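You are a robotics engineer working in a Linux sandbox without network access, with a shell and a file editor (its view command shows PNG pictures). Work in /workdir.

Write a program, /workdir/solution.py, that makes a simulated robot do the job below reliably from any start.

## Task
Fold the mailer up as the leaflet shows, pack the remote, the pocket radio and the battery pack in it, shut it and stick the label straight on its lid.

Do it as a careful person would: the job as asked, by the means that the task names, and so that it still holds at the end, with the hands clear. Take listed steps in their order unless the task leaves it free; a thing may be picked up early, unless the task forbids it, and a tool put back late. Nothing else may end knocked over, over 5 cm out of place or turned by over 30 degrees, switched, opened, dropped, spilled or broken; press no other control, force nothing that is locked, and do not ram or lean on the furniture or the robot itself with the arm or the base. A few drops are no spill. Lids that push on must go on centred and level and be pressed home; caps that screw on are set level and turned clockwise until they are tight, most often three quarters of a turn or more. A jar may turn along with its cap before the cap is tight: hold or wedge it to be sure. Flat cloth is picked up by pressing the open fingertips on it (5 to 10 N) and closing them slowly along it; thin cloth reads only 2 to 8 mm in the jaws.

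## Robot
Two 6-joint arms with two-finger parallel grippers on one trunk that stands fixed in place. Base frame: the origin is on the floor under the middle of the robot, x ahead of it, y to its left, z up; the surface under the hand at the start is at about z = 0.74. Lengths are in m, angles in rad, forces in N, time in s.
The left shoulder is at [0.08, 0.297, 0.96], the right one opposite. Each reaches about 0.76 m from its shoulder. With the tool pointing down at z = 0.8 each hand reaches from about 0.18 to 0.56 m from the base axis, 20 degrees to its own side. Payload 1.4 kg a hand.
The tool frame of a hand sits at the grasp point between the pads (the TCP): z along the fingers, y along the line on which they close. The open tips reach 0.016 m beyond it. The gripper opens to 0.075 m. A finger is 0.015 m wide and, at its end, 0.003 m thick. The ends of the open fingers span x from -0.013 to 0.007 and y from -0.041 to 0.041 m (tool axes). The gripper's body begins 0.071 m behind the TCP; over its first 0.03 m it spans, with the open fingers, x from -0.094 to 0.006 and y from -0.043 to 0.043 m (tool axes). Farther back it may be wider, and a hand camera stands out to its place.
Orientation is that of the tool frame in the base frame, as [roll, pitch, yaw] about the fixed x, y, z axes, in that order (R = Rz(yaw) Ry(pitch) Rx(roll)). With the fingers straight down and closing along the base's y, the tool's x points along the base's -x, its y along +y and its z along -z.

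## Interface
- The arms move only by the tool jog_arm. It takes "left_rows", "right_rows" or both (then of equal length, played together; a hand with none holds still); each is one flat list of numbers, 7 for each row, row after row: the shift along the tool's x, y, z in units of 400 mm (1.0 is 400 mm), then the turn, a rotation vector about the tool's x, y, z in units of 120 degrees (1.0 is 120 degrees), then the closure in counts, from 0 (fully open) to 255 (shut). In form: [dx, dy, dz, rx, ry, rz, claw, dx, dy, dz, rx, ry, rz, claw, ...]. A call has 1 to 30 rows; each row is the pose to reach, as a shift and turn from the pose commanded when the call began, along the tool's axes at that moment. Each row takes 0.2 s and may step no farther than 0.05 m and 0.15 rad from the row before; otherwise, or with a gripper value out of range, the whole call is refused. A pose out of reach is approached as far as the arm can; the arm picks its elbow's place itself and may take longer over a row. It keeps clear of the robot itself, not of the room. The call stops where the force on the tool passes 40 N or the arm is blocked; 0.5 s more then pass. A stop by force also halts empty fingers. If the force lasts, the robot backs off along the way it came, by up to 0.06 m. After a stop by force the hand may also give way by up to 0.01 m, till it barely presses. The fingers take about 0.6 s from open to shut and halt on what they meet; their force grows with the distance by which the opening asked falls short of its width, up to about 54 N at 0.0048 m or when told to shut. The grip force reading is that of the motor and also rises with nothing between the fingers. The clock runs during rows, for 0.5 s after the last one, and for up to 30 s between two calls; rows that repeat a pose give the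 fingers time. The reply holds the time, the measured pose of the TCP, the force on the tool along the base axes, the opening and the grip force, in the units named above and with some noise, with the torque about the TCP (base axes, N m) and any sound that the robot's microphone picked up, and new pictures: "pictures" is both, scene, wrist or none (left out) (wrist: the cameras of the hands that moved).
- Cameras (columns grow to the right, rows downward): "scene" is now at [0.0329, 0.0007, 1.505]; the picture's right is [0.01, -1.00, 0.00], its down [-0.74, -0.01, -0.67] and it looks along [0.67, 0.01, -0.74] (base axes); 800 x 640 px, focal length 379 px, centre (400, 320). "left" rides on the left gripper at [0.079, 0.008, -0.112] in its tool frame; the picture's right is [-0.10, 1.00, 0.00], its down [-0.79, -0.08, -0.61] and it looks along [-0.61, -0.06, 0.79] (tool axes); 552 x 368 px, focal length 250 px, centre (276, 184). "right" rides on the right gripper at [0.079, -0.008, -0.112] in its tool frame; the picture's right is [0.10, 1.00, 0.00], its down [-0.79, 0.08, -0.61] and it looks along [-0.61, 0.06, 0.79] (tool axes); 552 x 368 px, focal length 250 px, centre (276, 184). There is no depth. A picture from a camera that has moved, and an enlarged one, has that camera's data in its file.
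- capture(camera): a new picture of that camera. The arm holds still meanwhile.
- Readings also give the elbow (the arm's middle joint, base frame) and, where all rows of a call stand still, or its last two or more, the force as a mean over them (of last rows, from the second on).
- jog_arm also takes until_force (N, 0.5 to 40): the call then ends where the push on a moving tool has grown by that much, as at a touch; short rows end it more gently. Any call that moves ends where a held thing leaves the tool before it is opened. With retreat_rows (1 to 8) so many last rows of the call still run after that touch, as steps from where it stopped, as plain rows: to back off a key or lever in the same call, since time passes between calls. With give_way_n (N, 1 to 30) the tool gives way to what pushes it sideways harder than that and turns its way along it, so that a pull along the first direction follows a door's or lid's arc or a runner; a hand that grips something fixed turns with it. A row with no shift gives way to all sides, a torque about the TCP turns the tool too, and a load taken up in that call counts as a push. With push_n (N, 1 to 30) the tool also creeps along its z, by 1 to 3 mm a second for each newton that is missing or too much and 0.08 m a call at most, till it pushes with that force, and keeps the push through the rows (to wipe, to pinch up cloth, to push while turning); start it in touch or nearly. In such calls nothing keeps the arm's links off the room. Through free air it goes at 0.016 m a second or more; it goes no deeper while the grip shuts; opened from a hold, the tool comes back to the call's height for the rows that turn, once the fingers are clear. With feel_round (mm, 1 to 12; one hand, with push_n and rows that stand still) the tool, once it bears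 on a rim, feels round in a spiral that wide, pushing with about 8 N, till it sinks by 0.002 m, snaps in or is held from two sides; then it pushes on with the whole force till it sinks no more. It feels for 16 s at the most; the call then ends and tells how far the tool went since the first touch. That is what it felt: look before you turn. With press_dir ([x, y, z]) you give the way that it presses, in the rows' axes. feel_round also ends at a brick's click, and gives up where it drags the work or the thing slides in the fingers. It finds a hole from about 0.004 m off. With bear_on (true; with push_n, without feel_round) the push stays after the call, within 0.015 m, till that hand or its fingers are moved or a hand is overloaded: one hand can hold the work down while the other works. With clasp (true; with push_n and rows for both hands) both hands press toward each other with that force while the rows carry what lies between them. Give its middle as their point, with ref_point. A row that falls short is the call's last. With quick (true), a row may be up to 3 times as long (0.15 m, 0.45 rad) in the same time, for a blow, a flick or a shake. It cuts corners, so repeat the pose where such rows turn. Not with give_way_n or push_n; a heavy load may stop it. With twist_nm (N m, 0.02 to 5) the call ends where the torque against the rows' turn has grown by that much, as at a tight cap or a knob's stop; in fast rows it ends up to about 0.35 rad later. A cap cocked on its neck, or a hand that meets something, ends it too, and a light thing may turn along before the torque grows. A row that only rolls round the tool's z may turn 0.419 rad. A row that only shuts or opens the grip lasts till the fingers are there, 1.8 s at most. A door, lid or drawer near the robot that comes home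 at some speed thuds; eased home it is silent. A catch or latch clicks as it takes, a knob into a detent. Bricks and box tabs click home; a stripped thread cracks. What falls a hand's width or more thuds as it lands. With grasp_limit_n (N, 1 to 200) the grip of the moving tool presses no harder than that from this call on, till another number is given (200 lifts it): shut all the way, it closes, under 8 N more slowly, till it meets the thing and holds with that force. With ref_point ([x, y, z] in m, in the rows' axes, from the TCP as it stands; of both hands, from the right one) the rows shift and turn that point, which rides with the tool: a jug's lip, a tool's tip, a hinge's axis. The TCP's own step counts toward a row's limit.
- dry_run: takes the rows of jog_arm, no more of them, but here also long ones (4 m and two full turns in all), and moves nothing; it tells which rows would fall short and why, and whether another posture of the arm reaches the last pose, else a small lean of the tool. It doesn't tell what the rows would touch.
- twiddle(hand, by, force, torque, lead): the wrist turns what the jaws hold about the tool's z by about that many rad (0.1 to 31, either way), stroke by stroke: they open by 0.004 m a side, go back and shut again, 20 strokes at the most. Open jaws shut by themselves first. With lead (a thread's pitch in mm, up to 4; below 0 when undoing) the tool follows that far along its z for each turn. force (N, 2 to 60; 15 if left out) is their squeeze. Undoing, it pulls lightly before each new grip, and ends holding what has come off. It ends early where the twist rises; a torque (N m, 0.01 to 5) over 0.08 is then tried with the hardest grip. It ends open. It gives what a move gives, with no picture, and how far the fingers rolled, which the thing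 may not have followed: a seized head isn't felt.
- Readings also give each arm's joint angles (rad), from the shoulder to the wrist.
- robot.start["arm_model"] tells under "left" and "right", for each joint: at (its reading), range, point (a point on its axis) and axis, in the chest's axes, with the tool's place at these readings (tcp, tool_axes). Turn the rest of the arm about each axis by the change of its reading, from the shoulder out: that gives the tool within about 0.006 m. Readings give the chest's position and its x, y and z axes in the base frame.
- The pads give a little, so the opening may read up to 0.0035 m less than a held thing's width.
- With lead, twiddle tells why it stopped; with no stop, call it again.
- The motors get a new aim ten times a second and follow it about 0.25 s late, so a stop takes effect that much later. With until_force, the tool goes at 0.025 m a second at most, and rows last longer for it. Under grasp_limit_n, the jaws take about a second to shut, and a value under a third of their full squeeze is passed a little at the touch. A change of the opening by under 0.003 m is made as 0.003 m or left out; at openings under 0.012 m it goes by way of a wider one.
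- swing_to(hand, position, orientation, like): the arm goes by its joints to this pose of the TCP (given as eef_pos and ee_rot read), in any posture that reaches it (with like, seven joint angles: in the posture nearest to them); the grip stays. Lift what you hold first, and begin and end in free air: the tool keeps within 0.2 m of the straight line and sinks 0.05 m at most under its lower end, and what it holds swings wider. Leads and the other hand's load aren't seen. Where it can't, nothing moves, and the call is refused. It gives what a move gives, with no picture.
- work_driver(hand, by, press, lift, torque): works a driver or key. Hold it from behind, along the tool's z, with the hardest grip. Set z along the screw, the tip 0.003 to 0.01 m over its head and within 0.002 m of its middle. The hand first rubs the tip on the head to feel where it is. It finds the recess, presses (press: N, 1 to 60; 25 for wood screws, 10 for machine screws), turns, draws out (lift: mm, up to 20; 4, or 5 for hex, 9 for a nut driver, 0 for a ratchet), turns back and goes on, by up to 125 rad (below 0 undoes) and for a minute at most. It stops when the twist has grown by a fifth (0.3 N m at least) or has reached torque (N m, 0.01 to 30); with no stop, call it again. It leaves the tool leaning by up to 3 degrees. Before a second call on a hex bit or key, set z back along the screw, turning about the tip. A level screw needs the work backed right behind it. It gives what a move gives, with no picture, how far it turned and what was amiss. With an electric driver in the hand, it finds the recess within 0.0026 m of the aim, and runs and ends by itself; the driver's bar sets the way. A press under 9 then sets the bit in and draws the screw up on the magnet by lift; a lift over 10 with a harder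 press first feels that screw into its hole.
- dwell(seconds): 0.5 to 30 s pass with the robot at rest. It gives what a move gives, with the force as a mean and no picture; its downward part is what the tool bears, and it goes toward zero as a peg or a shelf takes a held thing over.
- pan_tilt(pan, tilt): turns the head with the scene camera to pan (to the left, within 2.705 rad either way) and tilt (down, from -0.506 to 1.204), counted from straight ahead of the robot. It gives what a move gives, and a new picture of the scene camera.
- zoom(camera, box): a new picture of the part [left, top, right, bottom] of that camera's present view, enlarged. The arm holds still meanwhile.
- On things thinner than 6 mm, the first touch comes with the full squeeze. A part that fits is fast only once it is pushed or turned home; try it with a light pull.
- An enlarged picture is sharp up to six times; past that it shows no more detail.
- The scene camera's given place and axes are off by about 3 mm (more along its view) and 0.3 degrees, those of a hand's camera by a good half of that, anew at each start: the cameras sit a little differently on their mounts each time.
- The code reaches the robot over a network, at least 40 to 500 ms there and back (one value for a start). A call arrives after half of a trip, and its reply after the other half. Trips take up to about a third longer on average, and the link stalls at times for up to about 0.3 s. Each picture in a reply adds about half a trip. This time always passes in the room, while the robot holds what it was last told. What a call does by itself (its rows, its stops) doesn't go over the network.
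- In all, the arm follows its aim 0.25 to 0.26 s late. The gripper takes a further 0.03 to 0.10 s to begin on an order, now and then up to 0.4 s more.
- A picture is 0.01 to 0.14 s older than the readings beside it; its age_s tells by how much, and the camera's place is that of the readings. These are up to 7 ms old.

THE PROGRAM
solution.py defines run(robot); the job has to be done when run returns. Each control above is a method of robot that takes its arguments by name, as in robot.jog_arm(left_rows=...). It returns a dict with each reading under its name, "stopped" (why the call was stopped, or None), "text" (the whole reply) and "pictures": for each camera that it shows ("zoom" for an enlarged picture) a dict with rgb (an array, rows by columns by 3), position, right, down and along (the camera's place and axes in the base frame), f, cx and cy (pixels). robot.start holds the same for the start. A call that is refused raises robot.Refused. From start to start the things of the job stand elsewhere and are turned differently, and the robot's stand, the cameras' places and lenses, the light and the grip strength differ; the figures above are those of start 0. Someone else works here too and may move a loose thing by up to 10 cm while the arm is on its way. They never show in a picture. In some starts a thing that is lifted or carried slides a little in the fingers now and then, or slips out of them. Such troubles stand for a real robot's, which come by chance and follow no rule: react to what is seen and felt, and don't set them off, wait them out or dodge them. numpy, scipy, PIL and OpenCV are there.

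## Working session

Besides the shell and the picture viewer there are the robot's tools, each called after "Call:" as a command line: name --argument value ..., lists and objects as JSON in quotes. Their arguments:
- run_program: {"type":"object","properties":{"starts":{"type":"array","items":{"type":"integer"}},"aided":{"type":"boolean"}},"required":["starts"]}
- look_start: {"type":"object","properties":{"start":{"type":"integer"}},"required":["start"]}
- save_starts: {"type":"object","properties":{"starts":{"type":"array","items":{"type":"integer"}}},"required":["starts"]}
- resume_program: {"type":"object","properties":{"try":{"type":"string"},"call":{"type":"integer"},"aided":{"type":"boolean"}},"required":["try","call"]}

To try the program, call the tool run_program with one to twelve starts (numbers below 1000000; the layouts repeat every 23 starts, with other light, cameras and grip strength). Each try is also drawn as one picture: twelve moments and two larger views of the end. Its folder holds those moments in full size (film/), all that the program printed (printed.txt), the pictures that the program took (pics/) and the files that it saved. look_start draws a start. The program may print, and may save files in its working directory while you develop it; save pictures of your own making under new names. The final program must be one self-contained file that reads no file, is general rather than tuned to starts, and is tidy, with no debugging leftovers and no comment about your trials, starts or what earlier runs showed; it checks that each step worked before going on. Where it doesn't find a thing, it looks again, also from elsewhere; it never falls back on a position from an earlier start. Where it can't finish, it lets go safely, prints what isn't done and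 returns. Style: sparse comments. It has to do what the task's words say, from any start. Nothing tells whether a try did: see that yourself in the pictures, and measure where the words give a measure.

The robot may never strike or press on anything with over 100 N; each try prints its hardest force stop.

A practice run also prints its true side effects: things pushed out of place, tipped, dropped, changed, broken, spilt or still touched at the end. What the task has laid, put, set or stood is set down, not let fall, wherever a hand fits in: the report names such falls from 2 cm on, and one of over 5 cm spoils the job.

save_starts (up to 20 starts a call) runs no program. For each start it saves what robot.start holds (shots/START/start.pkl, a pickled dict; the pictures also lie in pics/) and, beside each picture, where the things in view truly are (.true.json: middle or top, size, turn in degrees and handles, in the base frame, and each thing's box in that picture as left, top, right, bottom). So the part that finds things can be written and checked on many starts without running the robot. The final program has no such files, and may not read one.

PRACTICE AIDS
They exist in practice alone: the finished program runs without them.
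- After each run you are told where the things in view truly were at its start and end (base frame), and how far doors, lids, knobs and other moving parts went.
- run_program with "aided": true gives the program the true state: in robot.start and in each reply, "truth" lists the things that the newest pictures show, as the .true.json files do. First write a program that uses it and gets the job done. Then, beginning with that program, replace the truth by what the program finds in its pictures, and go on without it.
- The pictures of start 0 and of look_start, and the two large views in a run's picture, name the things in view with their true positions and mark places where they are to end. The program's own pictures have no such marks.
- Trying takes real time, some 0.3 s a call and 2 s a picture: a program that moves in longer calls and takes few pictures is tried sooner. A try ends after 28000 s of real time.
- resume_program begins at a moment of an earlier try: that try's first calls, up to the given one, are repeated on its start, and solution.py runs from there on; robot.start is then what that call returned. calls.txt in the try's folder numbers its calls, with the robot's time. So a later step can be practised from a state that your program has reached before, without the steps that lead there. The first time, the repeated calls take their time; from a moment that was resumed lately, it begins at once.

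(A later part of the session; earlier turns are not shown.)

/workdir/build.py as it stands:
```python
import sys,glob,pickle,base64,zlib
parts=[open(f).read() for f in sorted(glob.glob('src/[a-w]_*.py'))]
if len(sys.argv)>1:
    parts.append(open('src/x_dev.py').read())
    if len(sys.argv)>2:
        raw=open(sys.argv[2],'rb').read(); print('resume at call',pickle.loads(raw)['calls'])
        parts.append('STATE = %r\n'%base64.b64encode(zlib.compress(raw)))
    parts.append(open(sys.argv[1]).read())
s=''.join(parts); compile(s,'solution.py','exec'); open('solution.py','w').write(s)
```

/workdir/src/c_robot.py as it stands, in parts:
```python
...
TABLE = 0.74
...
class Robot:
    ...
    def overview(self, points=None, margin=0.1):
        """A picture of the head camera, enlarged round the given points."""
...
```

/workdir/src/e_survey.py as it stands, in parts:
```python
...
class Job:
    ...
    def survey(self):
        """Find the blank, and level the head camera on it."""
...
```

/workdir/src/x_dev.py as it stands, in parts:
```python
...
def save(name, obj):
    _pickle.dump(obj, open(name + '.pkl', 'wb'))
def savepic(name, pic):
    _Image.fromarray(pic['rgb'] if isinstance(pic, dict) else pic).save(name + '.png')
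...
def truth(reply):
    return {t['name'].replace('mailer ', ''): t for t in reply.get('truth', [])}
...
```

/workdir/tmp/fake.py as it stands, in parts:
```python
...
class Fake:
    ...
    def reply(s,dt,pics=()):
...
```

View /workdir/runs/047_start5/film.png

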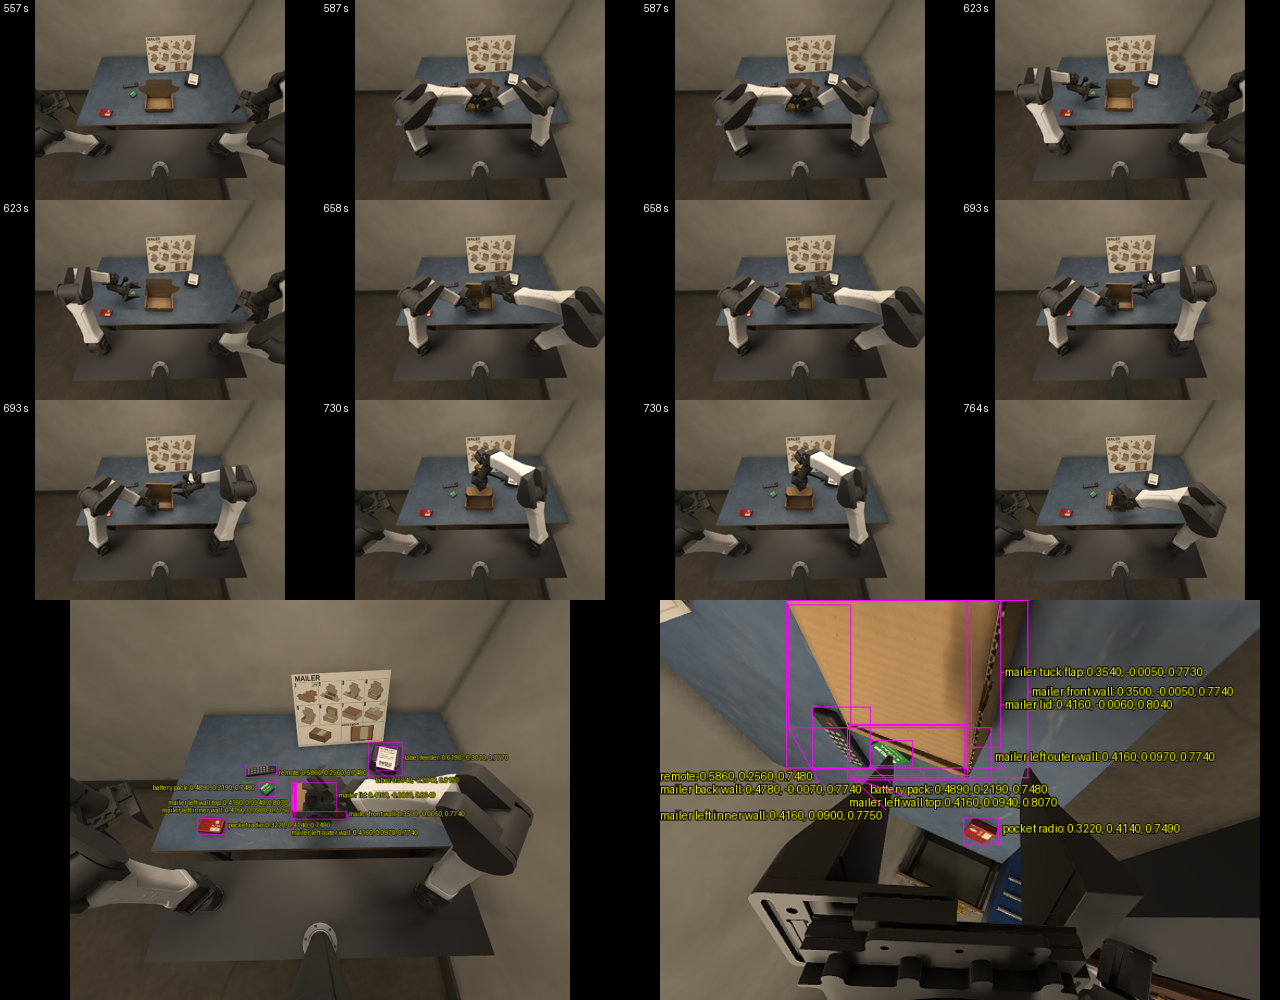

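```bash
cd /workdir && cat > tmp/e35.py <<'E'
def run(robot):
    job=Job(robot); bot=job.bot
    job.survey()
    out=dict(B=job.B, fix=bot.head_fix, start_truth=robot.start.get('truth'), views={})
    def keep(name,v):
        out['views'][name]=dict(view={k:x for k,x in v.__dict__.items() if k!='tints'}, truth=bot.reply.get('truth'), arms=[dict(q=a.q,gap=a.gap) for a in bot.arms]); savepic(name,v.rgb); save('survey',out)
    keep('all',bot.overview())
    keep('leftside',bot.overview(np.array([[x,y,TABLE] for x in (0.24,0.76) for y in (0.02,0.62)]),0))
    keep('rightside',bot.overview(np.array([[x,y,z] for x in (0.28,0.72) for y in (-0.1,-0.58) for z in (0.74,0.82)]),0))
    T=truth(bot.reply)
    if 'label' in T:
        c=np.array(T['label']['centre']); keep('label',bot.overview(np.array([c+[x,y,z] for x in (-0.08,0.08) for y in (-0.08,0.08) for z in (-0.07,0)]),0))
    keep('leaflet',bot.overview(np.array([[0.8,y,z] for y in (-0.33,0.33) for z in (0.74,1.05)]),0))
E
python3 build.py tmp/e35.py; ls runs | head -20; ls runs/00[1-3]*/
```

```text
002_start0
003_start0
004_start0
005_start5
005_start7
006_start5
007_start5
008_start5
009_start5
010_start5
011_start5
012_start5
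013_start5
014_start5
015_start5
016_start5
017_start5
018_start5
019_start5
020_start5
runs/002_start0/:
calls.txt
film
film.png
pics
printed.txt
solution.py
z0.png
z1.png
z2.png
z3.png
z4.png
z5.png
z6.png

runs/003_start0/:
calls.txt
film
film.png
g0.png
g1.png
g2.png
g3.png
log.pkl
pics
printed.txt
solution.py
```

Call:
run_program --starts '[0,1,2,3,4,5,6,7,8,9,10,11]' --aided true

```text
start 0: the program ran to its end; ended at 7 s after 8 calls; force stops 0; side effects: none; picture: runs/048_start0/film.png
truly, at the start (base frame, m): mailer middle [0.492, 0.056, 0.741], turned 19.0 degrees; remote middle [0.486, 0.502, 0.748], turned -87.0 degrees; mailer inside top [0.49, 0.06, 0.743], turned 19.0 degrees; pocket radio middle [0.659, 0.389, 0.749], turned 9.0 degrees; battery pack middle [0.619, 0.3, 0.748], turned -148.0 degrees; label middle [0.426, -0.313, 0.815], turned -71.0 degrees; label feeder middle [0.451, -0.304, 0.777], turned -71.0 degrees; mailer left lid wing middle [0.318, 0.199, 0.741], turned to 0.0 degrees (shut 90.0, open 0.0); mailer tuck flap middle [0.398, 0.322, 0.741], turned to -0.0 degrees (shut 90.0, open 0.0); mailer lid middle [0.428, 0.236, 0.741], turned to 0.0 degrees (shut 90.0, open 0.0); mailer left back ear middle [0.339, 0.103, 0.741], turned to 0.0 degrees (shut 90.0, open 0.0); mailer back wall middle [0.46, 0.147, 0.741], turned to -0.0 degrees (shut 90.0, open 0.0); mailer right lid wing middle [0.537, 0.276, 0.741], turned to 0.0 degrees (shut 90.0, open 0.0); mailer left outer wall middle [0.364, 0.011, 0.741], turned to 0.0 degrees (shut 90.0, open 0.0); mailer left wall top middle [0.33, -0.001, 0.741], turned to 0.0 degrees (shut 90.0, open 0.0); mailer left inner wall middle [0.296, -0.013, 0.741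], turned to 0.0 degrees (shut 90.0, open 0.0)
truly, at the end (base frame, m): mailer middle [0.492, 0.056, 0.741], turned 19.0 degrees; remote middle [0.486, 0.502, 0.748], turned -87.0 degrees; mailer inside top [0.49, 0.06, 0.743], turned 19.0 degrees; pocket radio middle [0.659, 0.389, 0.749], turned 9.0 degrees; battery pack middle [0.619, 0.3, 0.748], turned -148.0 degrees; label middle [0.426, -0.313, 0.815], turned -71.0 degrees; mailer tuck flap middle [0.398, 0.322, 0.741], turned to -0.0 degrees (shut 90.0, open 0.0); label feeder middle [0.451, -0.304, 0.777], turned -71.0 degrees; mailer left lid wing middle [0.318, 0.199, 0.741], turned to 0.0 degrees (shut 90.0, open 0.0); mailer lid middle [0.428, 0.236, 0.741], turned to 0.0 degrees (shut 90.0, open 0.0)
truly, parts that move: mailer left lid wing turns from 90 (shut) to 0 (open) degrees: 0 at the start, 0 to 0 on the way, 0 at the end; mailer tuck flap turns from 90 (shut) to 0 (open) degrees: -0 at the start, -0 to -0 on the way, -0 at the end; mailer lid turns from 90 (shut) to 0 (open) degrees: 0 at the start, 0 to 0 on the way, 0 at the end; mailer left back ear turns from 90 (shut) to 0 (open) degrees: 0 at the start, 0 to 0 on the way, 0 at the end; mailer back wall turns from 90 (shut) to 0 (open) degrees: -0 at the start, -0 to -0 on the way, -0 at the end; mailer right lid wing turns from 90 (shut) to 0 (open) degrees: 0 at the start, 0 to 0 on the way, 0 at the end; mailer left outer wall turns from 90 (shut) to 0 (open) degrees: 0 at the start, 0 to 0 on the way, 0 at the end; mailer left wall top turns from 90 (shut) to 0 (open) degrees: 0 at the start, 0 to 0 on the way, 0 at the end
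blank [0.4918 0.0583 0.74  ] 19.582197461900765 fix [ 0.0037  0.0005 -0.0058] [ 0.1967  0.0058 -0.0001] 0.9735973597359736

start 1: the program ran to its end; ended at 8 s after 8 calls; force stops 0; side effects: none; picture: runs/048_start1/film.png
truly, at the start (base frame, m): mailer middle [0.403, 0.129, 0.741], turned -123.0 degrees; remote middle [0.476, 0.436, 0.748], turned -10.0 degrees; mailer inside top [0.406, 0.127, 0.743], turned -123.0 degrees; pocket radio middle [0.316, 0.432, 0.749], turned -54.0 degrees; battery pack middle [0.642, 0.488, 0.748], turned 87.0 degrees; label middle [0.345, -0.22, 0.815], turned -88.0 degrees; label feeder middle [0.371, -0.219, 0.777], turned -88.0 degrees; mailer left front ear middle [0.394, 0.289, 0.741], turned to -0.0 degrees (shut 90.0, open 0.0); mailer front wall middle [0.323, 0.182, 0.741], turned to 0.0 degrees (shut 90.0, open 0.0); mailer left outer wall middle [0.478, 0.242, 0.741], turned to 0.0 degrees (shut 90.0, open 0.0); mailer left wall top middle [0.498, 0.272, 0.741], turned to 0.0 degrees (shut 90.0, open 0.0); mailer left inner wall middle [0.517, 0.302, 0.741], turned to 0.0 degrees (shut 90.0, open 0.0); mailer right inner wall middle [0.289, -0.044, 0.741], turned to 0.0 degrees (shut 90.0, open 0.0); mailer left back ear middle [0.553, 0.184, 0.741], turned to 0.0 degrees (shut 90.0, open 0.0); mailer right front ear middle [0.253, 0.074, 0.741], turned to -0.0 degrees (shut 90.0, open 0.0); mailer right lid wing middle [0.5, -0.074, 0.741], turned to 0.0 degrees (shut 90.0, open 0.0)
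truly, at the end (base frame, m): mailer middle [0.403, 0.129, 0.741], turned -123.0 degrees; remote middle [0.476, 0.436, 0.748], turned -10.0 degrees; mailer inside top [0.406, 0.127, 0.743], turned -123.0 degrees; pocket radio middle [0.316, 0.432, 0.749], turned -54.0 degrees; battery pack middle [0.642, 0.488, 0.748], turned 87.0 degrees; label middle [0.345, -0.22, 0.815], turned -88.0 degrees; label feeder middle [0.371, -0.219, 0.777], turned -88.0 degrees; mailer left front ear middle [0.394, 0.289, 0.741], turned to -0.0 degrees (shut 90.0, open 0.0); mailer front wall middle [0.323, 0.182, 0.741], turned to 0.0 degrees (shut 90.0, open 0.0); mailer left wall top middle [0.498, 0.272, 0.741], turned to 0.0 degrees (shut 90.0, open 0.0); mailer left outer wall middle [0.478, 0.242, 0.741], turned to 0.0 degrees (shut 90.0, open 0.0); mailer left inner wall middle [0.517, 0.302, 0.741], turned to 0.0 degrees (shut 90.0, open 0.0)
truly, parts that move: mailer left front ear turns from 90 (shut) to 0 (open) degrees: -0 at the start, -0 to -0 on the way, -0 at the end; mailer front wall turns from 90 (shut) to 0 (open) degrees: 0 at the start, 0 to 0 on the way, 0 at the end; mailer left outer wall turns from 90 (shut) to 0 (open) degrees: 0 at the start, 0 to 0 on the way, 0 at the end; mailer left wall top turns from 90 (shut) to 0 (open) degrees: 0 at the start, 0 to 0 on the way, 0 at the end; mailer left inner wall turns from 90 (shut) to 0 (open) degrees: 0 at the start, 0 to 0 on the way, 0 at the end; mailer right inner wall turns from 90 (shut) to 0 (open) degrees: 0 at the start, 0 to 0 on the way, 0 at the end; mailer left back ear turns from 90 (shut) to 0 (open) degrees: 0 at the start, 0 to 0 on the way, 0 at the end; mailer right front ear turns from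 90 (shut) to 0 (open) degrees: -0 at the start, -0 to -0 on the way, -0 at the end
blank [0.3978 0.1286 0.74  ] -123.54797177694584 fix [ 0.0007  0.0002 -0.0014] [ 0.3359 -0.3604  0.0005] 0.9801980198019802

start 2: the program ran to its end; ended at 8 s after 8 calls; force stops 0; side effects: none; picture: runs/048_start2/film.png
truly, at the start (base frame, m): mailer middle [0.427, -0.012, 0.741], turned -122.0 degrees; remote middle [0.558, 0.328, 0.748], turned -49.0 degrees; mailer inside top [0.43, -0.014, 0.743], turned -122.0 degrees; pocket radio middle [0.673, 0.246, 0.749], turned -87.0 degrees; battery pack middle [0.362, 0.213, 0.748], turned -10.0 degrees; label middle [0.482, -0.397, 0.815], turned -112.0 degrees; mailer right front ear middle [0.278, -0.07, 0.741], turned to -0.0 degrees (shut 90.0, open 0.0); mailer right outer wall middle [0.354, -0.127, 0.741], turned to 0.0 degrees (shut 90.0, open 0.0); mailer right wall top middle [0.335, -0.157, 0.741], turned to 0.0 degrees (shut 90.0, open 0.0); mailer left front ear middle [0.416, 0.147, 0.741], turned to -0.0 degrees (shut 90.0, open 0.0); mailer front wall middle [0.346, 0.039, 0.741], turned to 0.0 degrees (shut 90.0, open 0.0); mailer right inner wall middle [0.316, -0.187, 0.741], turned to 0.0 degrees (shut 90.0, open 0.0); mailer right back ear middle [0.439, -0.172, 0.741], turned to 0.0 degrees (shut 90.0, open 0.0); mailer back wall middle [0.509, -0.064, 0.741], turned to -0.0 degrees (shut 90.0, open 0.0); mailer left outer wall middle [0.5, 0.103, 0.741], turned to 0.0 degrees (shut 90.0, open 0.0); mailer left wall top middle [0.519, 0.133, 0.741], turned to 0.0 degrees (shut 90.0, open 0.0)
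truly, at the end (base frame, m): mailer middle [0.427, -0.012, 0.741], turned -122.0 degrees; remote middle [0.558, 0.328, 0.748], turned -49.0 degrees; mailer inside top [0.43, -0.014, 0.743], turned -122.0 degrees; pocket radio middle [0.673, 0.246, 0.749], turned -87.0 degrees; battery pack middle [0.362, 0.213, 0.748], turned -10.0 degrees; label middle [0.482, -0.397, 0.815], turned -112.0 degrees; mailer right inner wall middle [0.316, -0.187, 0.741], turned to 0.0 degrees (shut 90.0, open 0.0); label feeder middle [0.506, -0.407, 0.777], turned -112.0 degrees; mailer right wall top middle [0.335, -0.157, 0.741], turned to 0.0 degrees (shut 90.0, open 0.0); mailer right outer wall middle [0.354, -0.127, 0.741], turned to 0.0 degrees (shut 90.0, open 0.0); mailer right back ear middle [0.439, -0.172, 0.741], turned to 0.0 degrees (shut 90.0, open 0.0); mailer right front ear middle [0.278, -0.07, 0.741], turned to -0.0 degrees (shut 90.0, open 0.0)
truly, parts that move: mailer right front ear turns from 90 (shut) to 0 (open) degrees: -0 at the start, -0 to -0 on the way, -0 at the end; mailer right outer wall turns from 90 (shut) to 0 (open) degrees: 0 at the start, 0 to 0 on the way, 0 at the end; mailer right wall top turns from 90 (shut) to 0 (open) degrees: 0 at the start, 0 to 0 on the way, 0 at the end; mailer left front ear turns from 90 (shut) to 0 (open) degrees: -0 at the start, -0 to -0 on the way, -0 at the end; mailer front wall turns from 90 (shut) to 0 (open) degrees: 0 at the start, 0 to 0 on the way, 0 at the end; mailer right inner wall turns from 90 (shut) to 0 (open) degrees: 0 at the start, 0 to 0 on the way, 0 at the end; mailer right back ear turns from 90 (shut) to 0 (open) degrees: 0 at the start, 0 to 0 on the way, 0 at the end; mailer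 back wall turns from 90 (shut) to 0 (open) degrees: -0 at the start, -0 to -0 on the way, -0 at the end
blank [ 0.4245 -0.0163  0.74  ] -122.44486627141798 fix [ 0.0012 -0.0001 -0.0022] [ 0.3738 -0.0076 -0.0005] 0.9702970297029703

start 3: the program ran to its end; ended at 8 s after 8 calls; force stops 0; side effects: none; picture: runs/048_start3/film.png
truly, at the start (base frame, m): mailer middle [0.404, -0.04, 0.741], turned -107.0 degrees; remote middle [0.348, 0.434, 0.748], turned -176.0 degrees; mailer inside top [0.408, -0.041, 0.743], turned -107.0 degrees; pocket radio middle [0.39, 0.29, 0.749], turned 164.0 degrees; battery pack middle [0.504, 0.274, 0.748], turned 28.0 degrees; label middle [0.454, -0.355, 0.815], turned -108.0 degrees; mailer left front ear middle [0.35, 0.111, 0.741], turned to -0.0 degrees (shut 90.0, open 0.0); mailer left inner wall middle [0.464, 0.159, 0.741], turned to 0.0 degrees (shut 90.0, open 0.0); mailer front wall middle [0.312, -0.012, 0.741], turned to 0.0 degrees (shut 90.0, open 0.0); mailer right front ear middle [0.276, -0.136, 0.741], turned to -0.0 degrees (shut 90.0, open 0.0); mailer left wall top middle [0.453, 0.125, 0.741], turned to 0.0 degrees (shut 90.0, open 0.0); mailer left outer wall middle [0.443, 0.09, 0.741], turned to 0.0 degrees (shut 90.0, open 0.0); mailer right outer wall middle [0.365, -0.17, 0.741], turned to 0.0 degrees (shut 90.0, open 0.0); mailer right wall top middle [0.355, -0.204, 0.741], turned to 0.0 degrees (shut 90.0, open 0.0); mailer right inner wall middle [0.344, -0.238, 0.741], turned to 0.0 degrees (shut 90.0, open 0.0); mailer back wall middle [0.497, -0.068, 0.741], turned to -0.0 degrees (shut 90.0, open 0.0)
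truly, at the end (base frame, m): mailer middle [0.404, -0.04, 0.741], turned -107.0 degrees; remote middle [0.348, 0.434, 0.748], turned -176.0 degrees; mailer inside top [0.408, -0.041, 0.743], turned -107.0 degrees; pocket radio middle [0.39, 0.29, 0.749], turned 164.0 degrees; battery pack middle [0.504, 0.274, 0.748], turned 28.0 degrees; label middle [0.454, -0.355, 0.815], turned -108.0 degrees; mailer right inner wall middle [0.344, -0.238, 0.741], turned to 0.0 degrees (shut 90.0, open 0.0); label feeder middle [0.479, -0.363, 0.777], turned -108.0 degrees; mailer right wall top middle [0.355, -0.204, 0.741], turned to 0.0 degrees (shut 90.0, open 0.0); mailer right front ear middle [0.276, -0.136, 0.741], turned to -0.0 degrees (shut 90.0, open 0.0); mailer right outer wall middle [0.365, -0.17, 0.741], turned to 0.0 degrees (shut 90.0, open 0.0); mailer right back ear middle [0.458, -0.19, 0.741], turned to 0.0 degrees (shut 90.0, open 0.0)
truly, parts that move: mailer left front ear turns from 90 (shut) to 0 (open) degrees: -0 at the start, -0 to -0 on the way, -0 at the end; mailer left inner wall turns from 90 (shut) to 0 (open) degrees: 0 at the start, 0 to 0 on the way, 0 at the end; mailer front wall turns from 90 (shut) to 0 (open) degrees: 0 at the start, 0 to 0 on the way, 0 at the end; mailer right front ear turns from 90 (shut) to 0 (open) degrees: -0 at the start, -0 to -0 on the way, -0 at the end; mailer left wall top turns from 90 (shut) to 0 (open) degrees: 0 at the start, 0 to 0 on the way, 0 at the end; mailer left outer wall turns from 90 (shut) to 0 (open) degrees: 0 at the start, 0 to 0 on the way, 0 at the end; mailer right outer wall turns from 90 (shut) to 0 (open) degrees: 0 at the start, 0 to 0 on the way, 0 at the end; mailer right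 wall top turns from 90 (shut) to 0 (open) degrees: 0 at the start, 0 to 0 on the way, 0 at the end
blank [ 0.4025 -0.039   0.74  ] -106.73264035577519 fix [ 0. -0. -0.] [-0.001  -0.0438  0.    ] 0.966996699669967

start 4: the program ran to its end; ended at 8 s after 8 calls; force stops 0; side effects: none; picture: runs/048_start4/film.png
truly, at the start (base frame, m): mailer middle [0.327, 0.101, 0.741], turned -93.0 degrees; remote middle [0.611, 0.345, 0.748], turned -1.0 degrees; mailer inside top [0.331, 0.101, 0.743], turned -93.0 degrees; pocket radio middle [0.382, 0.483, 0.749], turned 133.0 degrees; battery pack middle [0.589, 0.482, 0.748], turned -155.0 degrees; label middle [0.536, -0.203, 0.815], turned -112.0 degrees; mailer right front ear middle [0.227, -0.023, 0.741], turned to -0.0 degrees (shut 90.0, open 0.0); mailer right outer wall middle [0.321, -0.035, 0.741], turned to 0.0 degrees (shut 90.0, open 0.0); mailer right wall top middle [0.32, -0.071, 0.741], turned to 0.0 degrees (shut 90.0, open 0.0); mailer right inner wall middle [0.318, -0.106, 0.741], turned to 0.0 degrees (shut 90.0, open 0.0); mailer left inner wall middle [0.337, 0.308, 0.741], turned to 0.0 degrees (shut 90.0, open 0.0); mailer front wall middle [0.231, 0.105, 0.741], turned to 0.0 degrees (shut 90.0, open 0.0); mailer left wall top middle [0.335, 0.273, 0.741], turned to 0.0 degrees (shut 90.0, open 0.0); mailer right back ear middle [0.417, -0.032, 0.741], turned to 0.0 degrees (shut 90.0, open 0.0); mailer left outer wall middle [0.334, 0.237, 0.741], turned to 0.0 degrees (shut 90.0, open 0.0); mailer left front ear middle [0.238, 0.234, 0.741], turned to -0.0 degrees (shut 90.0, open 0.0)
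truly, at the end (base frame, m): mailer middle [0.327, 0.101, 0.741], turned -93.0 degrees; remote middle [0.611, 0.345, 0.748], turned -1.0 degrees; mailer inside top [0.331, 0.101, 0.743], turned -93.0 degrees; pocket radio middle [0.382, 0.483, 0.749], turned 133.0 degrees; battery pack middle [0.589, 0.482, 0.748], turned -155.0 degrees; label middle [0.536, -0.203, 0.815], turned -112.0 degrees; mailer left inner wall middle [0.337, 0.308, 0.741], turned to 0.0 degrees (shut 90.0, open 0.0); mailer left wall top middle [0.335, 0.273, 0.741], turned to 0.0 degrees (shut 90.0, open 0.0); mailer left front ear middle [0.238, 0.234, 0.741], turned to -0.0 degrees (shut 90.0, open 0.0); mailer left outer wall middle [0.334, 0.237, 0.741], turned to 0.0 degrees (shut 90.0, open 0.0); mailer left back ear middle [0.428, 0.225, 0.741], turned to 0.0 degrees (shut 90.0, open 0.0); mailer right inner wall middle [0.318, -0.106, 0.741], turned to 0.0 degrees (shut 90.0, open 0.0); mailer front wall middle [0.231, 0.105, 0.741], turned to 0.0 degrees (shut 90.0, open 0.0); mailer right wall top middle [0.32, -0.071, 0.741], turned to 0.0 degrees (shut 90.0, open 0.0)
truly, parts that move: mailer right front ear turns from 90 (shut) to 0 (open) degrees: -0 at the start, -0 to -0 on the way, -0 at the end; mailer right outer wall turns from 90 (shut) to 0 (open) degrees: 0 at the start, 0 to 0 on the way, 0 at the end; mailer right wall top turns from 90 (shut) to 0 (open) degrees: 0 at the start, 0 to 0 on the way, 0 at the end; mailer right inner wall turns from 90 (shut) to 0 (open) degrees: 0 at the start, 0 to 0 on the way, 0 at the end; mailer left inner wall turns from 90 (shut) to 0 (open) degrees: 0 at the start, 0 to 0 on the way, 0 at the end; mailer front wall turns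 from 90 (shut) to 0 (open) degrees: 0 at the start, 0 to 0 on the way, 0 at the end; mailer left wall top turns from 90 (shut) to 0 (open) degrees: 0 at the start, 0 to 0 on the way, 0 at the end; mailer right back ear turns from 90 (shut) to 0 (open) degrees: 0 at the start, 0 to 0 on the way, 0 at the end
blank [0.3247 0.097  0.74  ] -92.84962268325083 fix [-0.0003 -0.0001  0.0007] [ 0.1456  0.1328 -0.0002] 0.966996699669967

start 5: the program ran to its end; ended at 7 s after 8 calls; force stops 0; side effects: none; picture: runs/048_start5/film.png
truly, at the start (base frame, m): mailer middle [0.365, -0.052, 0.741], turned -82.0 degrees; remote middle [0.586, 0.256, 0.748], turned 99.0 degrees; mailer inside top [0.369, -0.051, 0.743], turned -82.0 degrees; pocket radio middle [0.322, 0.414, 0.749], turned 83.0 degrees; battery pack middle [0.488, 0.218, 0.748], turned -44.0 degrees; label middle [0.594, -0.294, 0.815], turned -107.0 degrees; mailer front wall middle [0.27, -0.065, 0.741], turned to 0.0 degrees (shut 90.0, open 0.0); mailer right front ear middle [0.289, -0.192, 0.741], turned to -0.0 degrees (shut 90.0, open 0.0); mailer right outer wall middle [0.384, -0.186, 0.741], turned to 0.0 degrees (shut 90.0, open 0.0); mailer back wall middle [0.461, -0.038, 0.741], turned to -0.0 degrees (shut 90.0, open 0.0); mailer right wall top middle [0.389, -0.222, 0.741], turned to 0.0 degrees (shut 90.0, open 0.0); mailer left front ear middle [0.253, 0.062, 0.741], turned to -0.0 degrees (shut 90.0, open 0.0); mailer left outer wall middle [0.346, 0.083, 0.741], turned to 0.0 degrees (shut 90.0, open 0.0); mailer right back ear middle [0.477, -0.166, 0.741], turned to 0.0 degrees (shut 90.0, open 0.0); mailer right inner wall middle [0.394, -0.257,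 0.741], turned to 0.0 degrees (shut 90.0, open 0.0); mailer left wall top middle [0.341, 0.119, 0.741], turned to 0.0 degrees (shut 90.0, open 0.0)
truly, at the end (base frame, m): mailer middle [0.365, -0.052, 0.741], turned -82.0 degrees; remote middle [0.586, 0.256, 0.748], turned 99.0 degrees; mailer inside top [0.369, -0.051, 0.743], turned -82.0 degrees; pocket radio middle [0.322, 0.414, 0.749], turned 83.0 degrees; battery pack middle [0.488, 0.218, 0.748], turned -44.0 degrees; label middle [0.594, -0.294, 0.815], turned -107.0 degrees; mailer right front ear middle [0.289, -0.192, 0.741], turned to -0.0 degrees (shut 90.0, open 0.0); mailer right inner wall middle [0.394, -0.257, 0.741], turned to 0.0 degrees (shut 90.0, open 0.0); mailer right wall top middle [0.389, -0.222, 0.741], turned to 0.0 degrees (shut 90.0, open 0.0); mailer right outer wall middle [0.384, -0.186, 0.741], turned to 0.0 degrees (shut 90.0, open 0.0); mailer left inner wall middle [0.336, 0.154, 0.741], turned to 0.0 degrees (shut 90.0, open 0.0); mailer front wall middle [0.27, -0.065, 0.741], turned to 0.0 degrees (shut 90.0, open 0.0); mailer right back ear middle [0.477, -0.166, 0.741], turned to 0.0 degrees (shut 90.0, open 0.0)
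truly, parts that move: mailer front wall turns from 90 (shut) to 0 (open) degrees: 0 at the start, 0 to 0 on the way, 0 at the end; mailer right front ear turns from 90 (shut) to 0 (open) degrees: -0 at the start, -0 to -0 on the way, -0 at the end; mailer right outer wall turns from 90 (shut) to 0 (open) degrees: 0 at the start, 0 to 0 on the way, 0 at the end; mailer back wall turns from 90 (shut) to 0 (open) degrees: -0 at the start, -0 to -0 on the way, -0 at the end; mailer right wall top turns from 90 (shut) to 0 (open) degrees: 0 at the start, 0 to 0 on the way, 0 at the end; mailer left front ear turns from 90 (shut) to 0 (open) degrees: -0 at the start, -0 to -0 on the way, -0 at the end; mailer left outer wall turns from 90 (shut) to 0 (open) degrees: 0 at the start, 0 to 0 on the way, 0 at the end; mailer right back ear turns from 90 (shut) to 0 (open) degrees: 0 at the start, 0 to 0 on the way, 0 at the end
blank [ 0.3679 -0.0511  0.74  ] -81.75094538028614 fix [ 0.0002 -0.     -0.0005] [-0.069   0.0699  0.    ] 0.9636963696369637

start 6: the program ran to its end; ended at 8 s after 8 calls; force stops 0; side effects: none; picture: runs/048_start6/film.png
truly, at the start (base frame, m): mailer middle [0.459, -0.134, 0.741], turned -34.0 degrees; remote middle [0.408, 0.365, 0.748], turned -96.0 degrees; mailer inside top [0.462, -0.131, 0.743], turned -34.0 degrees; pocket radio middle [0.323, 0.372, 0.749], turned 76.0 degrees; battery pack middle [0.583, 0.234, 0.748], turned 78.0 degrees; label middle [0.461, -0.424, 0.815], turned -114.0 degrees; mailer left back ear middle [0.405, 0.017, 0.741], turned to 0.0 degrees (shut 90.0, open 0.0); mailer left inner wall middle [0.287, -0.019, 0.741], turned to 0.0 degrees (shut 90.0, open 0.0); mailer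 left lid wing middle [0.47, 0.091, 0.741], turned to 0.0 degrees (shut 90.0, open 0.0); mailer left wall top middle [0.317, -0.038, 0.741], turned to 0.0 degrees (shut 90.0, open 0.0); mailer left outer wall middle [0.346, -0.058, 0.741], turned to 0.0 degrees (shut 90.0, open 0.0); label feeder middle [0.485, -0.435, 0.777], turned -114.0 degrees; mailer back wall middle [0.513, -0.054, 0.741], turned to -0.0 degrees (shut 90.0, open 0.0); mailer left front ear middle [0.299, -0.141, 0.741], turned to -0.0 degrees (shut 90.0, open 0.0); mailer lid middle [0.566, 0.025, 0.741], turned to -0.0 degrees (shut 90.0, open 0.0); mailer front wall middle [0.406, -0.214, 0.741], turned to 0.0 degrees (shut 90.0, open 0.0)
truly, at the end (base frame, m): mailer middle [0.459, -0.134, 0.741], turned -34.0 degrees; remote middle [0.408, 0.365, 0.748], turned -96.0 degrees; mailer inside top [0.462, -0.131, 0.743], turned -34.0 degrees; pocket radio middle [0.323, 0.372, 0.749], turned 76.0 degrees; battery pack middle [0.583, 0.234, 0.748], turned 78.0 degrees; label middle [0.461, -0.424, 0.815], turned -114.0 degrees; label feeder middle [0.485, -0.435, 0.777], turned -114.0 degrees; mailer front wall middle [0.406, -0.214, 0.741], turned to 0.0 degrees (shut 90.0, open 0.0); mailer left front ear middle [0.299, -0.141, 0.741], turned to -0.0 degrees (shut 90.0, open 0.0); mailer right front ear middle [0.513, -0.285, 0.741], turned to -0.0 degrees (shut 90.0, open 0.0)
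truly, parts that move: mailer left back ear turns from 90 (shut) to 0 (open) degrees: 0 at the start, 0 to 0 on the way, 0 at the end; mailer left inner wall turns from 90 (shut) to 0 (open) degrees: 0 at the start, 0 to 0 on the way, 0 at the end; mailer left lid wing turns from 90 (shut) to 0 (open) degrees: 0 at the start, 0 to 0 on the way, 0 at the end; mailer left wall top turns from 90 (shut) to 0 (open) degrees: 0 at the start, 0 to 0 on the way, 0 at the end; mailer left outer wall turns from 90 (shut) to 0 (open) degrees: 0 at the start, 0 to 0 on the way, 0 at the end; mailer back wall turns from 90 (shut) to 0 (open) degrees: -0 at the start, -0 to -0 on the way, -0 at the end; mailer left front ear turns from 90 (shut) to 0 (open) degrees: -0 at the start, -0 to -0 on the way, -0 at the end; mailer lid turns from 90 (shut) to 0 (open) degrees: -0 at the start, -0 to -0 on the way, -0 at the end
blank [ 0.4562 -0.1334  0.74  ] -33.83422692762966 fix [-0.0026  0.0008  0.0044] [-0.1025 -0.2132 -0.0001] 0.976897689768977

start 7: the program ran to its end; ended at 11 s after 8 calls; force stops 0; side effects: none; picture: runs/048_start7/film.png
truly, at the start (base frame, m): mailer middle [0.415, -0.078, 0.741], turned -86.0 degrees; remote middle [0.583, 0.295, 0.748], turned 92.0 degrees; mailer inside top [0.419, -0.078, 0.743], turned -86.0 degrees; pocket radio middle [0.312, 0.284, 0.749], turned 96.0 degrees; battery pack middle [0.566, 0.155, 0.748], turned -42.0 degrees; label middle [0.486, -0.407, 0.815], turned -80.0 degrees; mailer front wall middle [0.319, -0.085, 0.741], turned to 0.0 degrees (shut 90.0, open 0.0); mailer right front ear middle [0.329, -0.213, 0.741], turned to -0.0 degrees (shut 90.0, open 0.0); mailer right outer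 wall middle [0.425, -0.214, 0.741], turned to 0.0 degrees (shut 90.0, open 0.0); mailer left front ear middle [0.311, 0.043, 0.741], turned to -0.0 degrees (shut 90.0, open 0.0); mailer right wall top middle [0.427, -0.25, 0.741], turned to 0.0 degrees (shut 90.0, open 0.0); mailer right inner wall middle [0.43, -0.285, 0.741], turned to 0.0 degrees (shut 90.0, open 0.0); mailer back wall middle [0.511, -0.071, 0.741], turned to -0.0 degrees (shut 90.0, open 0.0); mailer left outer wall middle [0.405, 0.057, 0.741], turned to 0.0 degrees (shut 90.0, open 0.0); mailer right back ear middle [0.519, -0.2, 0.741], turned to 0.0 degrees (shut 90.0, open 0.0); mailer left wall top middle [0.403, 0.093, 0.741], turned to 0.0 degrees (shut 90.0, open 0.0)
truly, at the end (base frame, m): mailer middle [0.415, -0.078, 0.741], turned -86.0 degrees; remote middle [0.583, 0.295, 0.748], turned 92.0 degrees; mailer inside top [0.419, -0.078, 0.743], turned -86.0 degrees; pocket radio middle [0.312, 0.284, 0.749], turned 96.0 degrees; battery pack middle [0.566, 0.155, 0.748], turned -42.0 degrees; label middle [0.486, -0.407, 0.815], turned -80.0 degrees; mailer right front ear middle [0.329, -0.213, 0.741], turned to -0.0 degrees (shut 90.0, open 0.0); mailer right inner wall middle [0.43, -0.285, 0.741], turned to 0.0 degrees (shut 90.0, open 0.0); mailer right wall top middle [0.427, -0.25, 0.741], turned to 0.0 degrees (shut 90.0, open 0.0); label feeder middle [0.512, -0.402, 0.777], turned -80.0 degrees; mailer right outer wall middle [0.425, -0.214, 0.741], turned to 0.0 degrees (shut 90.0, open 0.0); mailer front wall middle [0.319, -0.085, 0.741], turned to 0.0 degrees (shut 90.0, open 0.0)
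truly, parts that move: mailer front wall turns from 90 (shut) to 0 (open) degrees: 0 at the start, 0 to 0 on the way, 0 at the end; mailer right front ear turns from 90 (shut) to 0 (open) degrees: -0 at the start, -0 to -0 on the way, -0 at the end; mailer right outer wall turns from 90 (shut) to 0 (open) degrees: 0 at the start, 0 to 0 on the way, 0 at the end; mailer left front ear turns from 90 (shut) to 0 (open) degrees: -0 at the start, -0 to -0 on the way, -0 at the end; mailer right wall top turns from 90 (shut) to 0 (open) degrees: 0 at the start, 0 to 0 on the way, 0 at the end; mailer right inner wall turns from 90 (shut) to 0 (open) degrees: 0 at the start, 0 to 0 on the way, 0 at the end; mailer back wall turns from 90 (shut) to 0 (open) degrees: -0 at the start, -0 to -0 on the way, -0 at the end; mailer left outer wall turns from 90 (shut) to 0 (open) degrees: 0 at the start, 0 to 0 on the way, 0 at the end
blank [ 0.4106 -0.0838  0.74  ] -86.04023164924857 fix [-0.0007  0.0001  0.0013] [ 0.1127 -0.1073  0.0001] 0.9636963696369637

start 8: the program ran to its end; ended at 5 s after 8 calls; force stops 0; side effects: none; picture: runs/048_start8/film.png
truly, at the start (base frame, m): mailer middle [0.468, 0.08, 0.741], turned -149.0 degrees; remote middle [0.489, 0.441, 0.748], turned 2.0 degrees; mailer inside top [0.47, 0.077, 0.743], turned -149.0 degrees; pocket radio middle [0.337, 0.304, 0.749], turned 157.0 degrees; battery pack middle [0.465, 0.342, 0.748], turned -20.0 degrees; label middle [0.461, -0.322, 0.815], turned -127.0 degrees; label feeder middle [0.482, -0.337, 0.777], turned -127.0 degrees; mailer front wall middle [0.417, 0.162, 0.741], turned to 0.0 degrees (shut 90.0, open 0.0); mailer right front ear middle [0.308,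 0.094, 0.741], turned to -0.0 degrees (shut 90.0, open 0.0); mailer left front ear middle [0.528, 0.229, 0.741], turned to -0.0 degrees (shut 90.0, open 0.0); mailer right lid wing middle [0.469, -0.145, 0.741], turned to 0.0 degrees (shut 90.0, open 0.0); mailer right outer wall middle [0.352, 0.009, 0.741], turned to 0.0 degrees (shut 90.0, open 0.0); mailer left outer wall middle [0.584, 0.151, 0.741], turned to 0.0 degrees (shut 90.0, open 0.0); mailer right wall top middle [0.321, -0.009, 0.741], turned to 0.0 degrees (shut 90.0, open 0.0); mailer left wall top middle [0.614, 0.17, 0.741], turned to 0.0 degrees (shut 90.0, open 0.0); mailer right back ear middle [0.408, -0.068, 0.741], turned to 0.0 degrees (shut 90.0, open 0.0)
truly, at the end (base frame, m): mailer middle [0.468, 0.08, 0.741], turned -149.0 degrees; remote middle [0.489, 0.441, 0.748], turned 2.0 degrees; mailer inside top [0.47, 0.077, 0.743], turned -149.0 degrees; pocket radio middle [0.337, 0.304, 0.749], turned 157.0 degrees; battery pack middle [0.465, 0.342, 0.748], turned -20.0 degrees; label middle [0.461, -0.322, 0.815], turned -127.0 degrees; label feeder middle [0.482, -0.337, 0.777], turned -127.0 degrees
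truly, parts that move: mailer front wall turns from 90 (shut) to 0 (open) degrees: 0 at the start, 0 to 0 on the way, 0 at the end; mailer right front ear turns from 90 (shut) to 0 (open) degrees: -0 at the start, -0 to -0 on the way, -0 at the end; mailer left front ear turns from 90 (shut) to 0 (open) degrees: -0 at the start, -0 to -0 on the way, -0 at the end; mailer right lid wing turns from 90 (shut) to 0 (open) degrees: 0 at the start, 0 to 0 on the way, 0 at the end; mailer right outer wall turns from 90 (shut) to 0 (open) degrees: 0 at the start, 0 to 0 on the way, 0 at the end; mailer left outer wall turns from 90 (shut) to 0 (open) degrees: 0 at the start, 0 to 0 on the way, 0 at the end; mailer right wall top turns from 90 (shut) to 0 (open) degrees: 0 at the start, 0 to 0 on the way, 0 at the end; mailer left wall top turns from 90 (shut) to 0 (open) degrees: 0 at the start, 0 to 0 on the way, 0 at the end
blank [0.4761 0.0848 0.74  ] -148.50811872287682 fix [-0.002  -0.0004  0.0032] [0.1171 0.1048 0.    ] 0.9735973597359736

start 9: the program ran to its end; ended at 6 s after 8 calls; force stops 0; side effects: none; picture: runs/048_start9/film.png
truly, at the start (base frame, m): mailer middle [0.424, -0.166, 0.741], turned -118.0 degrees; remote middle [0.683, 0.225, 0.748], turned 171.0 degrees; mailer inside top [0.427, -0.168, 0.743], turned -118.0 degrees; pocket radio middle [0.689, 0.088, 0.749], turned -171.0 degrees; battery pack middle [0.455, 0.232, 0.748], turned -128.0 degrees; label middle [0.409, -0.461, 0.815], turned -107.0 degrees; mailer front wall middle [0.339, -0.121, 0.741], turned to 0.0 degrees (shut 90.0, open 0.0); mailer right front ear middle [0.279, -0.235, 0.741], turned to -0.0 degrees (shut 90.0, open 0.0); mailer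 right outer wall middle [0.36, -0.286, 0.741], turned to 0.0 degrees (shut 90.0, open 0.0); mailer right wall top middle [0.343, -0.318, 0.741], turned to 0.0 degrees (shut 90.0, open 0.0); mailer back wall middle [0.509, -0.211, 0.741], turned to -0.0 degrees (shut 90.0, open 0.0); mailer right inner wall middle [0.327, -0.349, 0.741], turned to 0.0 degrees (shut 90.0, open 0.0); mailer right back ear middle [0.448, -0.324, 0.741], turned to 0.0 degrees (shut 90.0, open 0.0); mailer left front ear middle [0.4, -0.008, 0.741], turned to -0.0 degrees (shut 90.0, open 0.0); mailer left outer wall middle [0.488, -0.046, 0.741], turned to 0.0 degrees (shut 90.0, open 0.0); mailer left wall top middle [0.504, -0.014, 0.741], turned to 0.0 degrees (shut 90.0, open 0.0)
truly, at the end (base frame, m): mailer middle [0.424, -0.166, 0.741], turned -118.0 degrees; remote middle [0.683, 0.225, 0.748], turned 171.0 degrees; mailer inside top [0.427, -0.168, 0.743], turned -118.0 degrees; pocket radio middle [0.689, 0.088, 0.749], turned -171.0 degrees; battery pack middle [0.455, 0.232, 0.748], turned -128.0 degrees; label middle [0.409, -0.461, 0.815], turned -107.0 degrees; mailer right inner wall middle [0.327, -0.349, 0.741], turned to 0.0 degrees (shut 90.0, open 0.0); mailer right wall top middle [0.343, -0.318, 0.741], turned to 0.0 degrees (shut 90.0, open 0.0); label feeder middle [0.434, -0.468, 0.777], turned -107.0 degrees; mailer right front ear middle [0.279, -0.235, 0.741], turned to -0.0 degrees (shut 90.0, open 0.0); mailer right outer wall middle [0.36, -0.286, 0.741], turned to 0.0 degrees (shut 90.0, open 0.0); mailer right back ear middle [0.448, -0.324, 0.741], turned to 0.0 degrees (shut 90.0, open 0.0); mailer front wall middle [0.339, -0.121, 0.741], turned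 to 0.0 degrees (shut 90.0, open 0.0); mailer right lid wing middle [0.54, -0.359, 0.741], turned to 0.0 degrees (shut 90.0, open 0.0)
truly, parts that move: mailer front wall turns from 90 (shut) to 0 (open) degrees: 0 at the start, 0 to 0 on the way, 0 at the end; mailer right front ear turns from 90 (shut) to 0 (open) degrees: -0 at the start, -0 to -0 on the way, -0 at the end; mailer right outer wall turns from 90 (shut) to 0 (open) degrees: 0 at the start, 0 to 0 on the way, 0 at the end; mailer right wall top turns from 90 (shut) to 0 (open) degrees: 0 at the start, 0 to 0 on the way, 0 at the end; mailer back wall turns from 90 (shut) to 0 (open) degrees: -0 at the start, -0 to -0 on the way, -0 at the end; mailer right inner wall turns from 90 (shut) to 0 (open) degrees: 0 at the start, 0 to 0 on the way, 0 at the end; mailer right back ear turns from 90 (shut) to 0 (open) degrees: 0 at the start, 0 to 0 on the way, 0 at the end; mailer left front ear turns from 90 (shut) to 0 (open) degrees: -0 at the start, -0 to -0 on the way, -0 at the end
blank [ 0.4228 -0.1604  0.74  ] -117.77033918642996 fix [-0.0004  0.0002  0.0007] [-0.1573 -0.0377 -0.0001] 0.9735973597359736

start 10: the program ran to its end; ended at 9 s after 8 calls; force stops 0; side effects: none; picture: runs/048_start10/film.png
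truly, at the start (base frame, m): mailer middle [0.391, -0.102, 0.741], turned -87.0 degrees; remote middle [0.361, 0.38, 0.748], turned -149.0 degrees; mailer inside top [0.395, -0.101, 0.743], turned -87.0 degrees; pocket radio middle [0.286, 0.229, 0.749], turned -46.0 degrees; battery pack middle [0.539, 0.112, 0.748], turned -2.0 degrees; label middle [0.362, -0.46, 0.815], turned -52.0 degrees; mailer right front ear middle [0.303, -0.235, 0.741], turned to -0.0 degrees (shut 90.0, open 0.0); mailer right outer wall middle [0.398, -0.237, 0.741], turned to 0.0 degrees (shut 90.0, open 0.0); mailer left inner wall middle [0.381, 0.105, 0.741], turned to 0.0 degrees (shut 90.0, open 0.0); mailer right wall top middle [0.4, -0.273, 0.741], turned to 0.0 degrees (shut 90.0, open 0.0); mailer front wall middle [0.295, -0.107, 0.741], turned to 0.0 degrees (shut 90.0, open 0.0); mailer left wall top middle [0.382, 0.07, 0.741], turned to 0.0 degrees (shut 90.0, open 0.0); mailer right inner wall middle [0.402, -0.308, 0.741], turned to 0.0 degrees (shut 90.0, open 0.0); mailer right back ear middle [0.493, -0.225, 0.741], turned to 0.0 degrees (shut 90.0, open 0.0); mailer left outer wall middle [0.384, 0.034, 0.741], turned to 0.0 degrees (shut 90.0, open 0.0); mailer left front ear middle [0.29, 0.022, 0.741], turned to -0.0 degrees (shut 90.0, open 0.0)
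truly, at the end (base frame, m): mailer middle [0.391, -0.102, 0.741], turned -87.0 degrees; remote middle [0.361, 0.38, 0.748], turned -149.0 degrees; mailer inside top [0.395, -0.101, 0.743], turned -87.0 degrees; pocket radio middle [0.286, 0.229, 0.749], turned -46.0 degrees; battery pack middle [0.539, 0.112, 0.748], turned -2.0 degrees; label middle [0.362, -0.46, 0.815], turned -52.0 degrees; label feeder middle [0.383, -0.443, 0.777], turned -52.0 degrees; mailer right front ear middle [0.303, -0.235, 0.741], turned to -0.0 degrees (shut 90.0, open 0.0); mailer right inner wall middle [0.402, -0.308, 0.741], turned to 0.0 degrees (shut 90.0, open 0.0); mailer right wall top middle [0.4, -0.273, 0.741], turned to 0.0 degrees (shut 90.0, open 0.0); mailer right outer wall middle [0.398, -0.237, 0.741], turned to 0.0 degrees (shut 90.0, open 0.0); mailer front wall middle [0.295, -0.107, 0.741], turned to 0.0 degrees (shut 90.0, open 0.0); mailer right back ear middle [0.493, -0.225, 0.741], turned to 0.0 degrees (shut 90.0, open 0.0)
truly, parts that move: mailer right front ear turns from 90 (shut) to 0 (open) degrees: -0 at the start, -0 to -0 on the way, -0 at the end; mailer right outer wall turns from 90 (shut) to 0 (open) degrees: 0 at the start, 0 to 0 on the way, 0 at the end; mailer left inner wall turns from 90 (shut) to 0 (open) degrees: 0 at the start, 0 to 0 on the way, 0 at the end; mailer right wall top turns from 90 (shut) to 0 (open) degrees: 0 at the start, 0 to 0 on the way, 0 at the end; mailer front wall turns from 90 (shut) to 0 (open) degrees: 0 at the start, 0 to 0 on the way, 0 at the end; mailer left wall top turns from 90 (shut) to 0 (open) degrees: 0 at the start, 0 to 0 on the way, 0 at the end; mailer right inner wall turns from 90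 (shut) to 0 (open) degrees: 0 at the start, 0 to 0 on the way, 0 at the end; mailer right back ear turns from 90 (shut) to 0 (open) degrees: 0 at the start, 0 to 0 on the way, 0 at the end
blank [ 0.3871 -0.1065  0.74  ] -86.867935460731 fix [-0.0012  0.0004  0.0025] [ 0.2126 -0.0718  0.0002] 0.9636963696369637

start 11: the program ran to its end; ended at 8 s after 8 calls; force stops 0; side effects: none; picture: runs/048_start11/film.png
truly, at the start (base frame, m): mailer middle [0.421, 0.061, 0.741], turned -60.0 degrees; remote middle [0.629, 0.506, 0.748], turned -86.0 degrees; mailer inside top [0.424, 0.063, 0.743], turned -60.0 degrees; pocket radio middle [0.362, 0.342, 0.749], turned 143.0 degrees; battery pack middle [0.486, 0.521, 0.748], turned 176.0 degrees; label middle [0.539, -0.327, 0.815], turned -72.0 degrees; mailer front wall middle [0.337, 0.013, 0.741], turned to 0.0 degrees (shut 90.0, open 0.0); mailer left front ear middle [0.274, 0.125, 0.741], turned to -0.0 degrees (shut 90.0, open 0.0); mailer right front ear middle [0.403, -0.098, 0.741], turned to -0.0 degrees (shut 90.0, open 0.0); mailer left outer wall middle [0.353, 0.179, 0.741], turned to 0.0 degrees (shut 90.0, open 0.0); mailer left wall top middle [0.335, 0.21, 0.741], turned to 0.0 degrees (shut 90.0, open 0.0); mailer right outer wall middle [0.489, -0.057, 0.741], turned to 0.0 degrees (shut 90.0, open 0.0); mailer left inner wall middle [0.317, 0.24, 0.741], turned to 0.0 degrees (shut 90.0, open 0.0); mailer right wall top middle [0.507, -0.088, 0.741], turned to 0.0 degrees (shut 90.0, open 0.0); mailer back wall middle [0.505, 0.109, 0.741], turned to -0.0 degrees (shut 90.0, open 0.0); mailer left back ear middle [0.439, 0.22, 0.741], turned to 0.0 degrees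 (shut 90.0, open 0.0)
truly, at the end (base frame, m): mailer middle [0.421, 0.061, 0.741], turned -60.0 degrees; remote middle [0.629, 0.506, 0.748], turned -86.0 degrees; mailer inside top [0.424, 0.063, 0.743], turned -60.0 degrees; pocket radio middle [0.362, 0.342, 0.749], turned 143.0 degrees; battery pack middle [0.486, 0.521, 0.748], turned 176.0 degrees; label middle [0.539, -0.327, 0.815], turned -72.0 degrees; mailer left inner wall middle [0.317, 0.24, 0.741], turned to 0.0 degrees (shut 90.0, open 0.0); mailer left wall top middle [0.335, 0.21, 0.741], turned to 0.0 degrees (shut 90.0, open 0.0); mailer left outer wall middle [0.353, 0.179, 0.741], turned to 0.0 degrees (shut 90.0, open 0.0); mailer left back ear middle [0.439, 0.22, 0.741], turned to 0.0 degrees (shut 90.0, open 0.0); mailer left front ear middle [0.274, 0.125, 0.741], turned to -0.0 degrees (shut 90.0, open 0.0); label feeder middle [0.564, -0.319, 0.777], turned -72.0 degrees
truly, parts that move: mailer front wall turns from 90 (shut) to 0 (open) degrees: 0 at the start, 0 to 0 on the way, 0 at the end; mailer left front ear turns from 90 (shut) to 0 (open) degrees: -0 at the start, -0 to -0 on the way, -0 at the end; mailer right front ear turns from 90 (shut) to 0 (open) degrees: -0 at the start, -0 to -0 on the way, -0 at the end; mailer left outer wall turns from 90 (shut) to 0 (open) degrees: 0 at the start, 0 to 0 on the way, 0 at the end; mailer left wall top turns from 90 (shut) to 0 (open) degrees: 0 at the start, 0 to 0 on the way, 0 at the end; mailer right outer wall turns from 90 (shut) to 0 (open) degrees: 0 at the start, 0 to 0 on the way, 0 at the end; mailer left inner wall turns from 90 (shut) to 0 (open) degrees: 0 at the start, 0 to 0 on the way, 0 at the end; mailer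 right wall top turns from 90 (shut) to 0 (open) degrees: 0 at the start, 0 to 0 on the way, 0 at the end
blank [0.4183 0.0634 0.74  ] -60.08922450212104 fix [-0.0007 -0.0001  0.0013] [-0.1652 -0.0186  0.0001] 0.976897689768977
```

```bash
cd /workdir && python3 - <<'E'
import cv2,numpy as np
def sheet(name,starts,size,cols):
    ims=[cv2.resize(cv2.imread(f'runs/048_start{s}/{name}.png'),size,interpolation=cv2.INTER_AREA) for s in starts]
    return np.vstack([np.hstack(ims[i:i+cols]) for i in range(0,len(ims),cols)])
cv2.imwrite('tmp/v.png',sheet('leaflet',range(12),(480,384),4))
cv2.imwrite('tmp/v2.png',sheet('label',range(12),(400,320),4))
E
```

```text
(no output)
```

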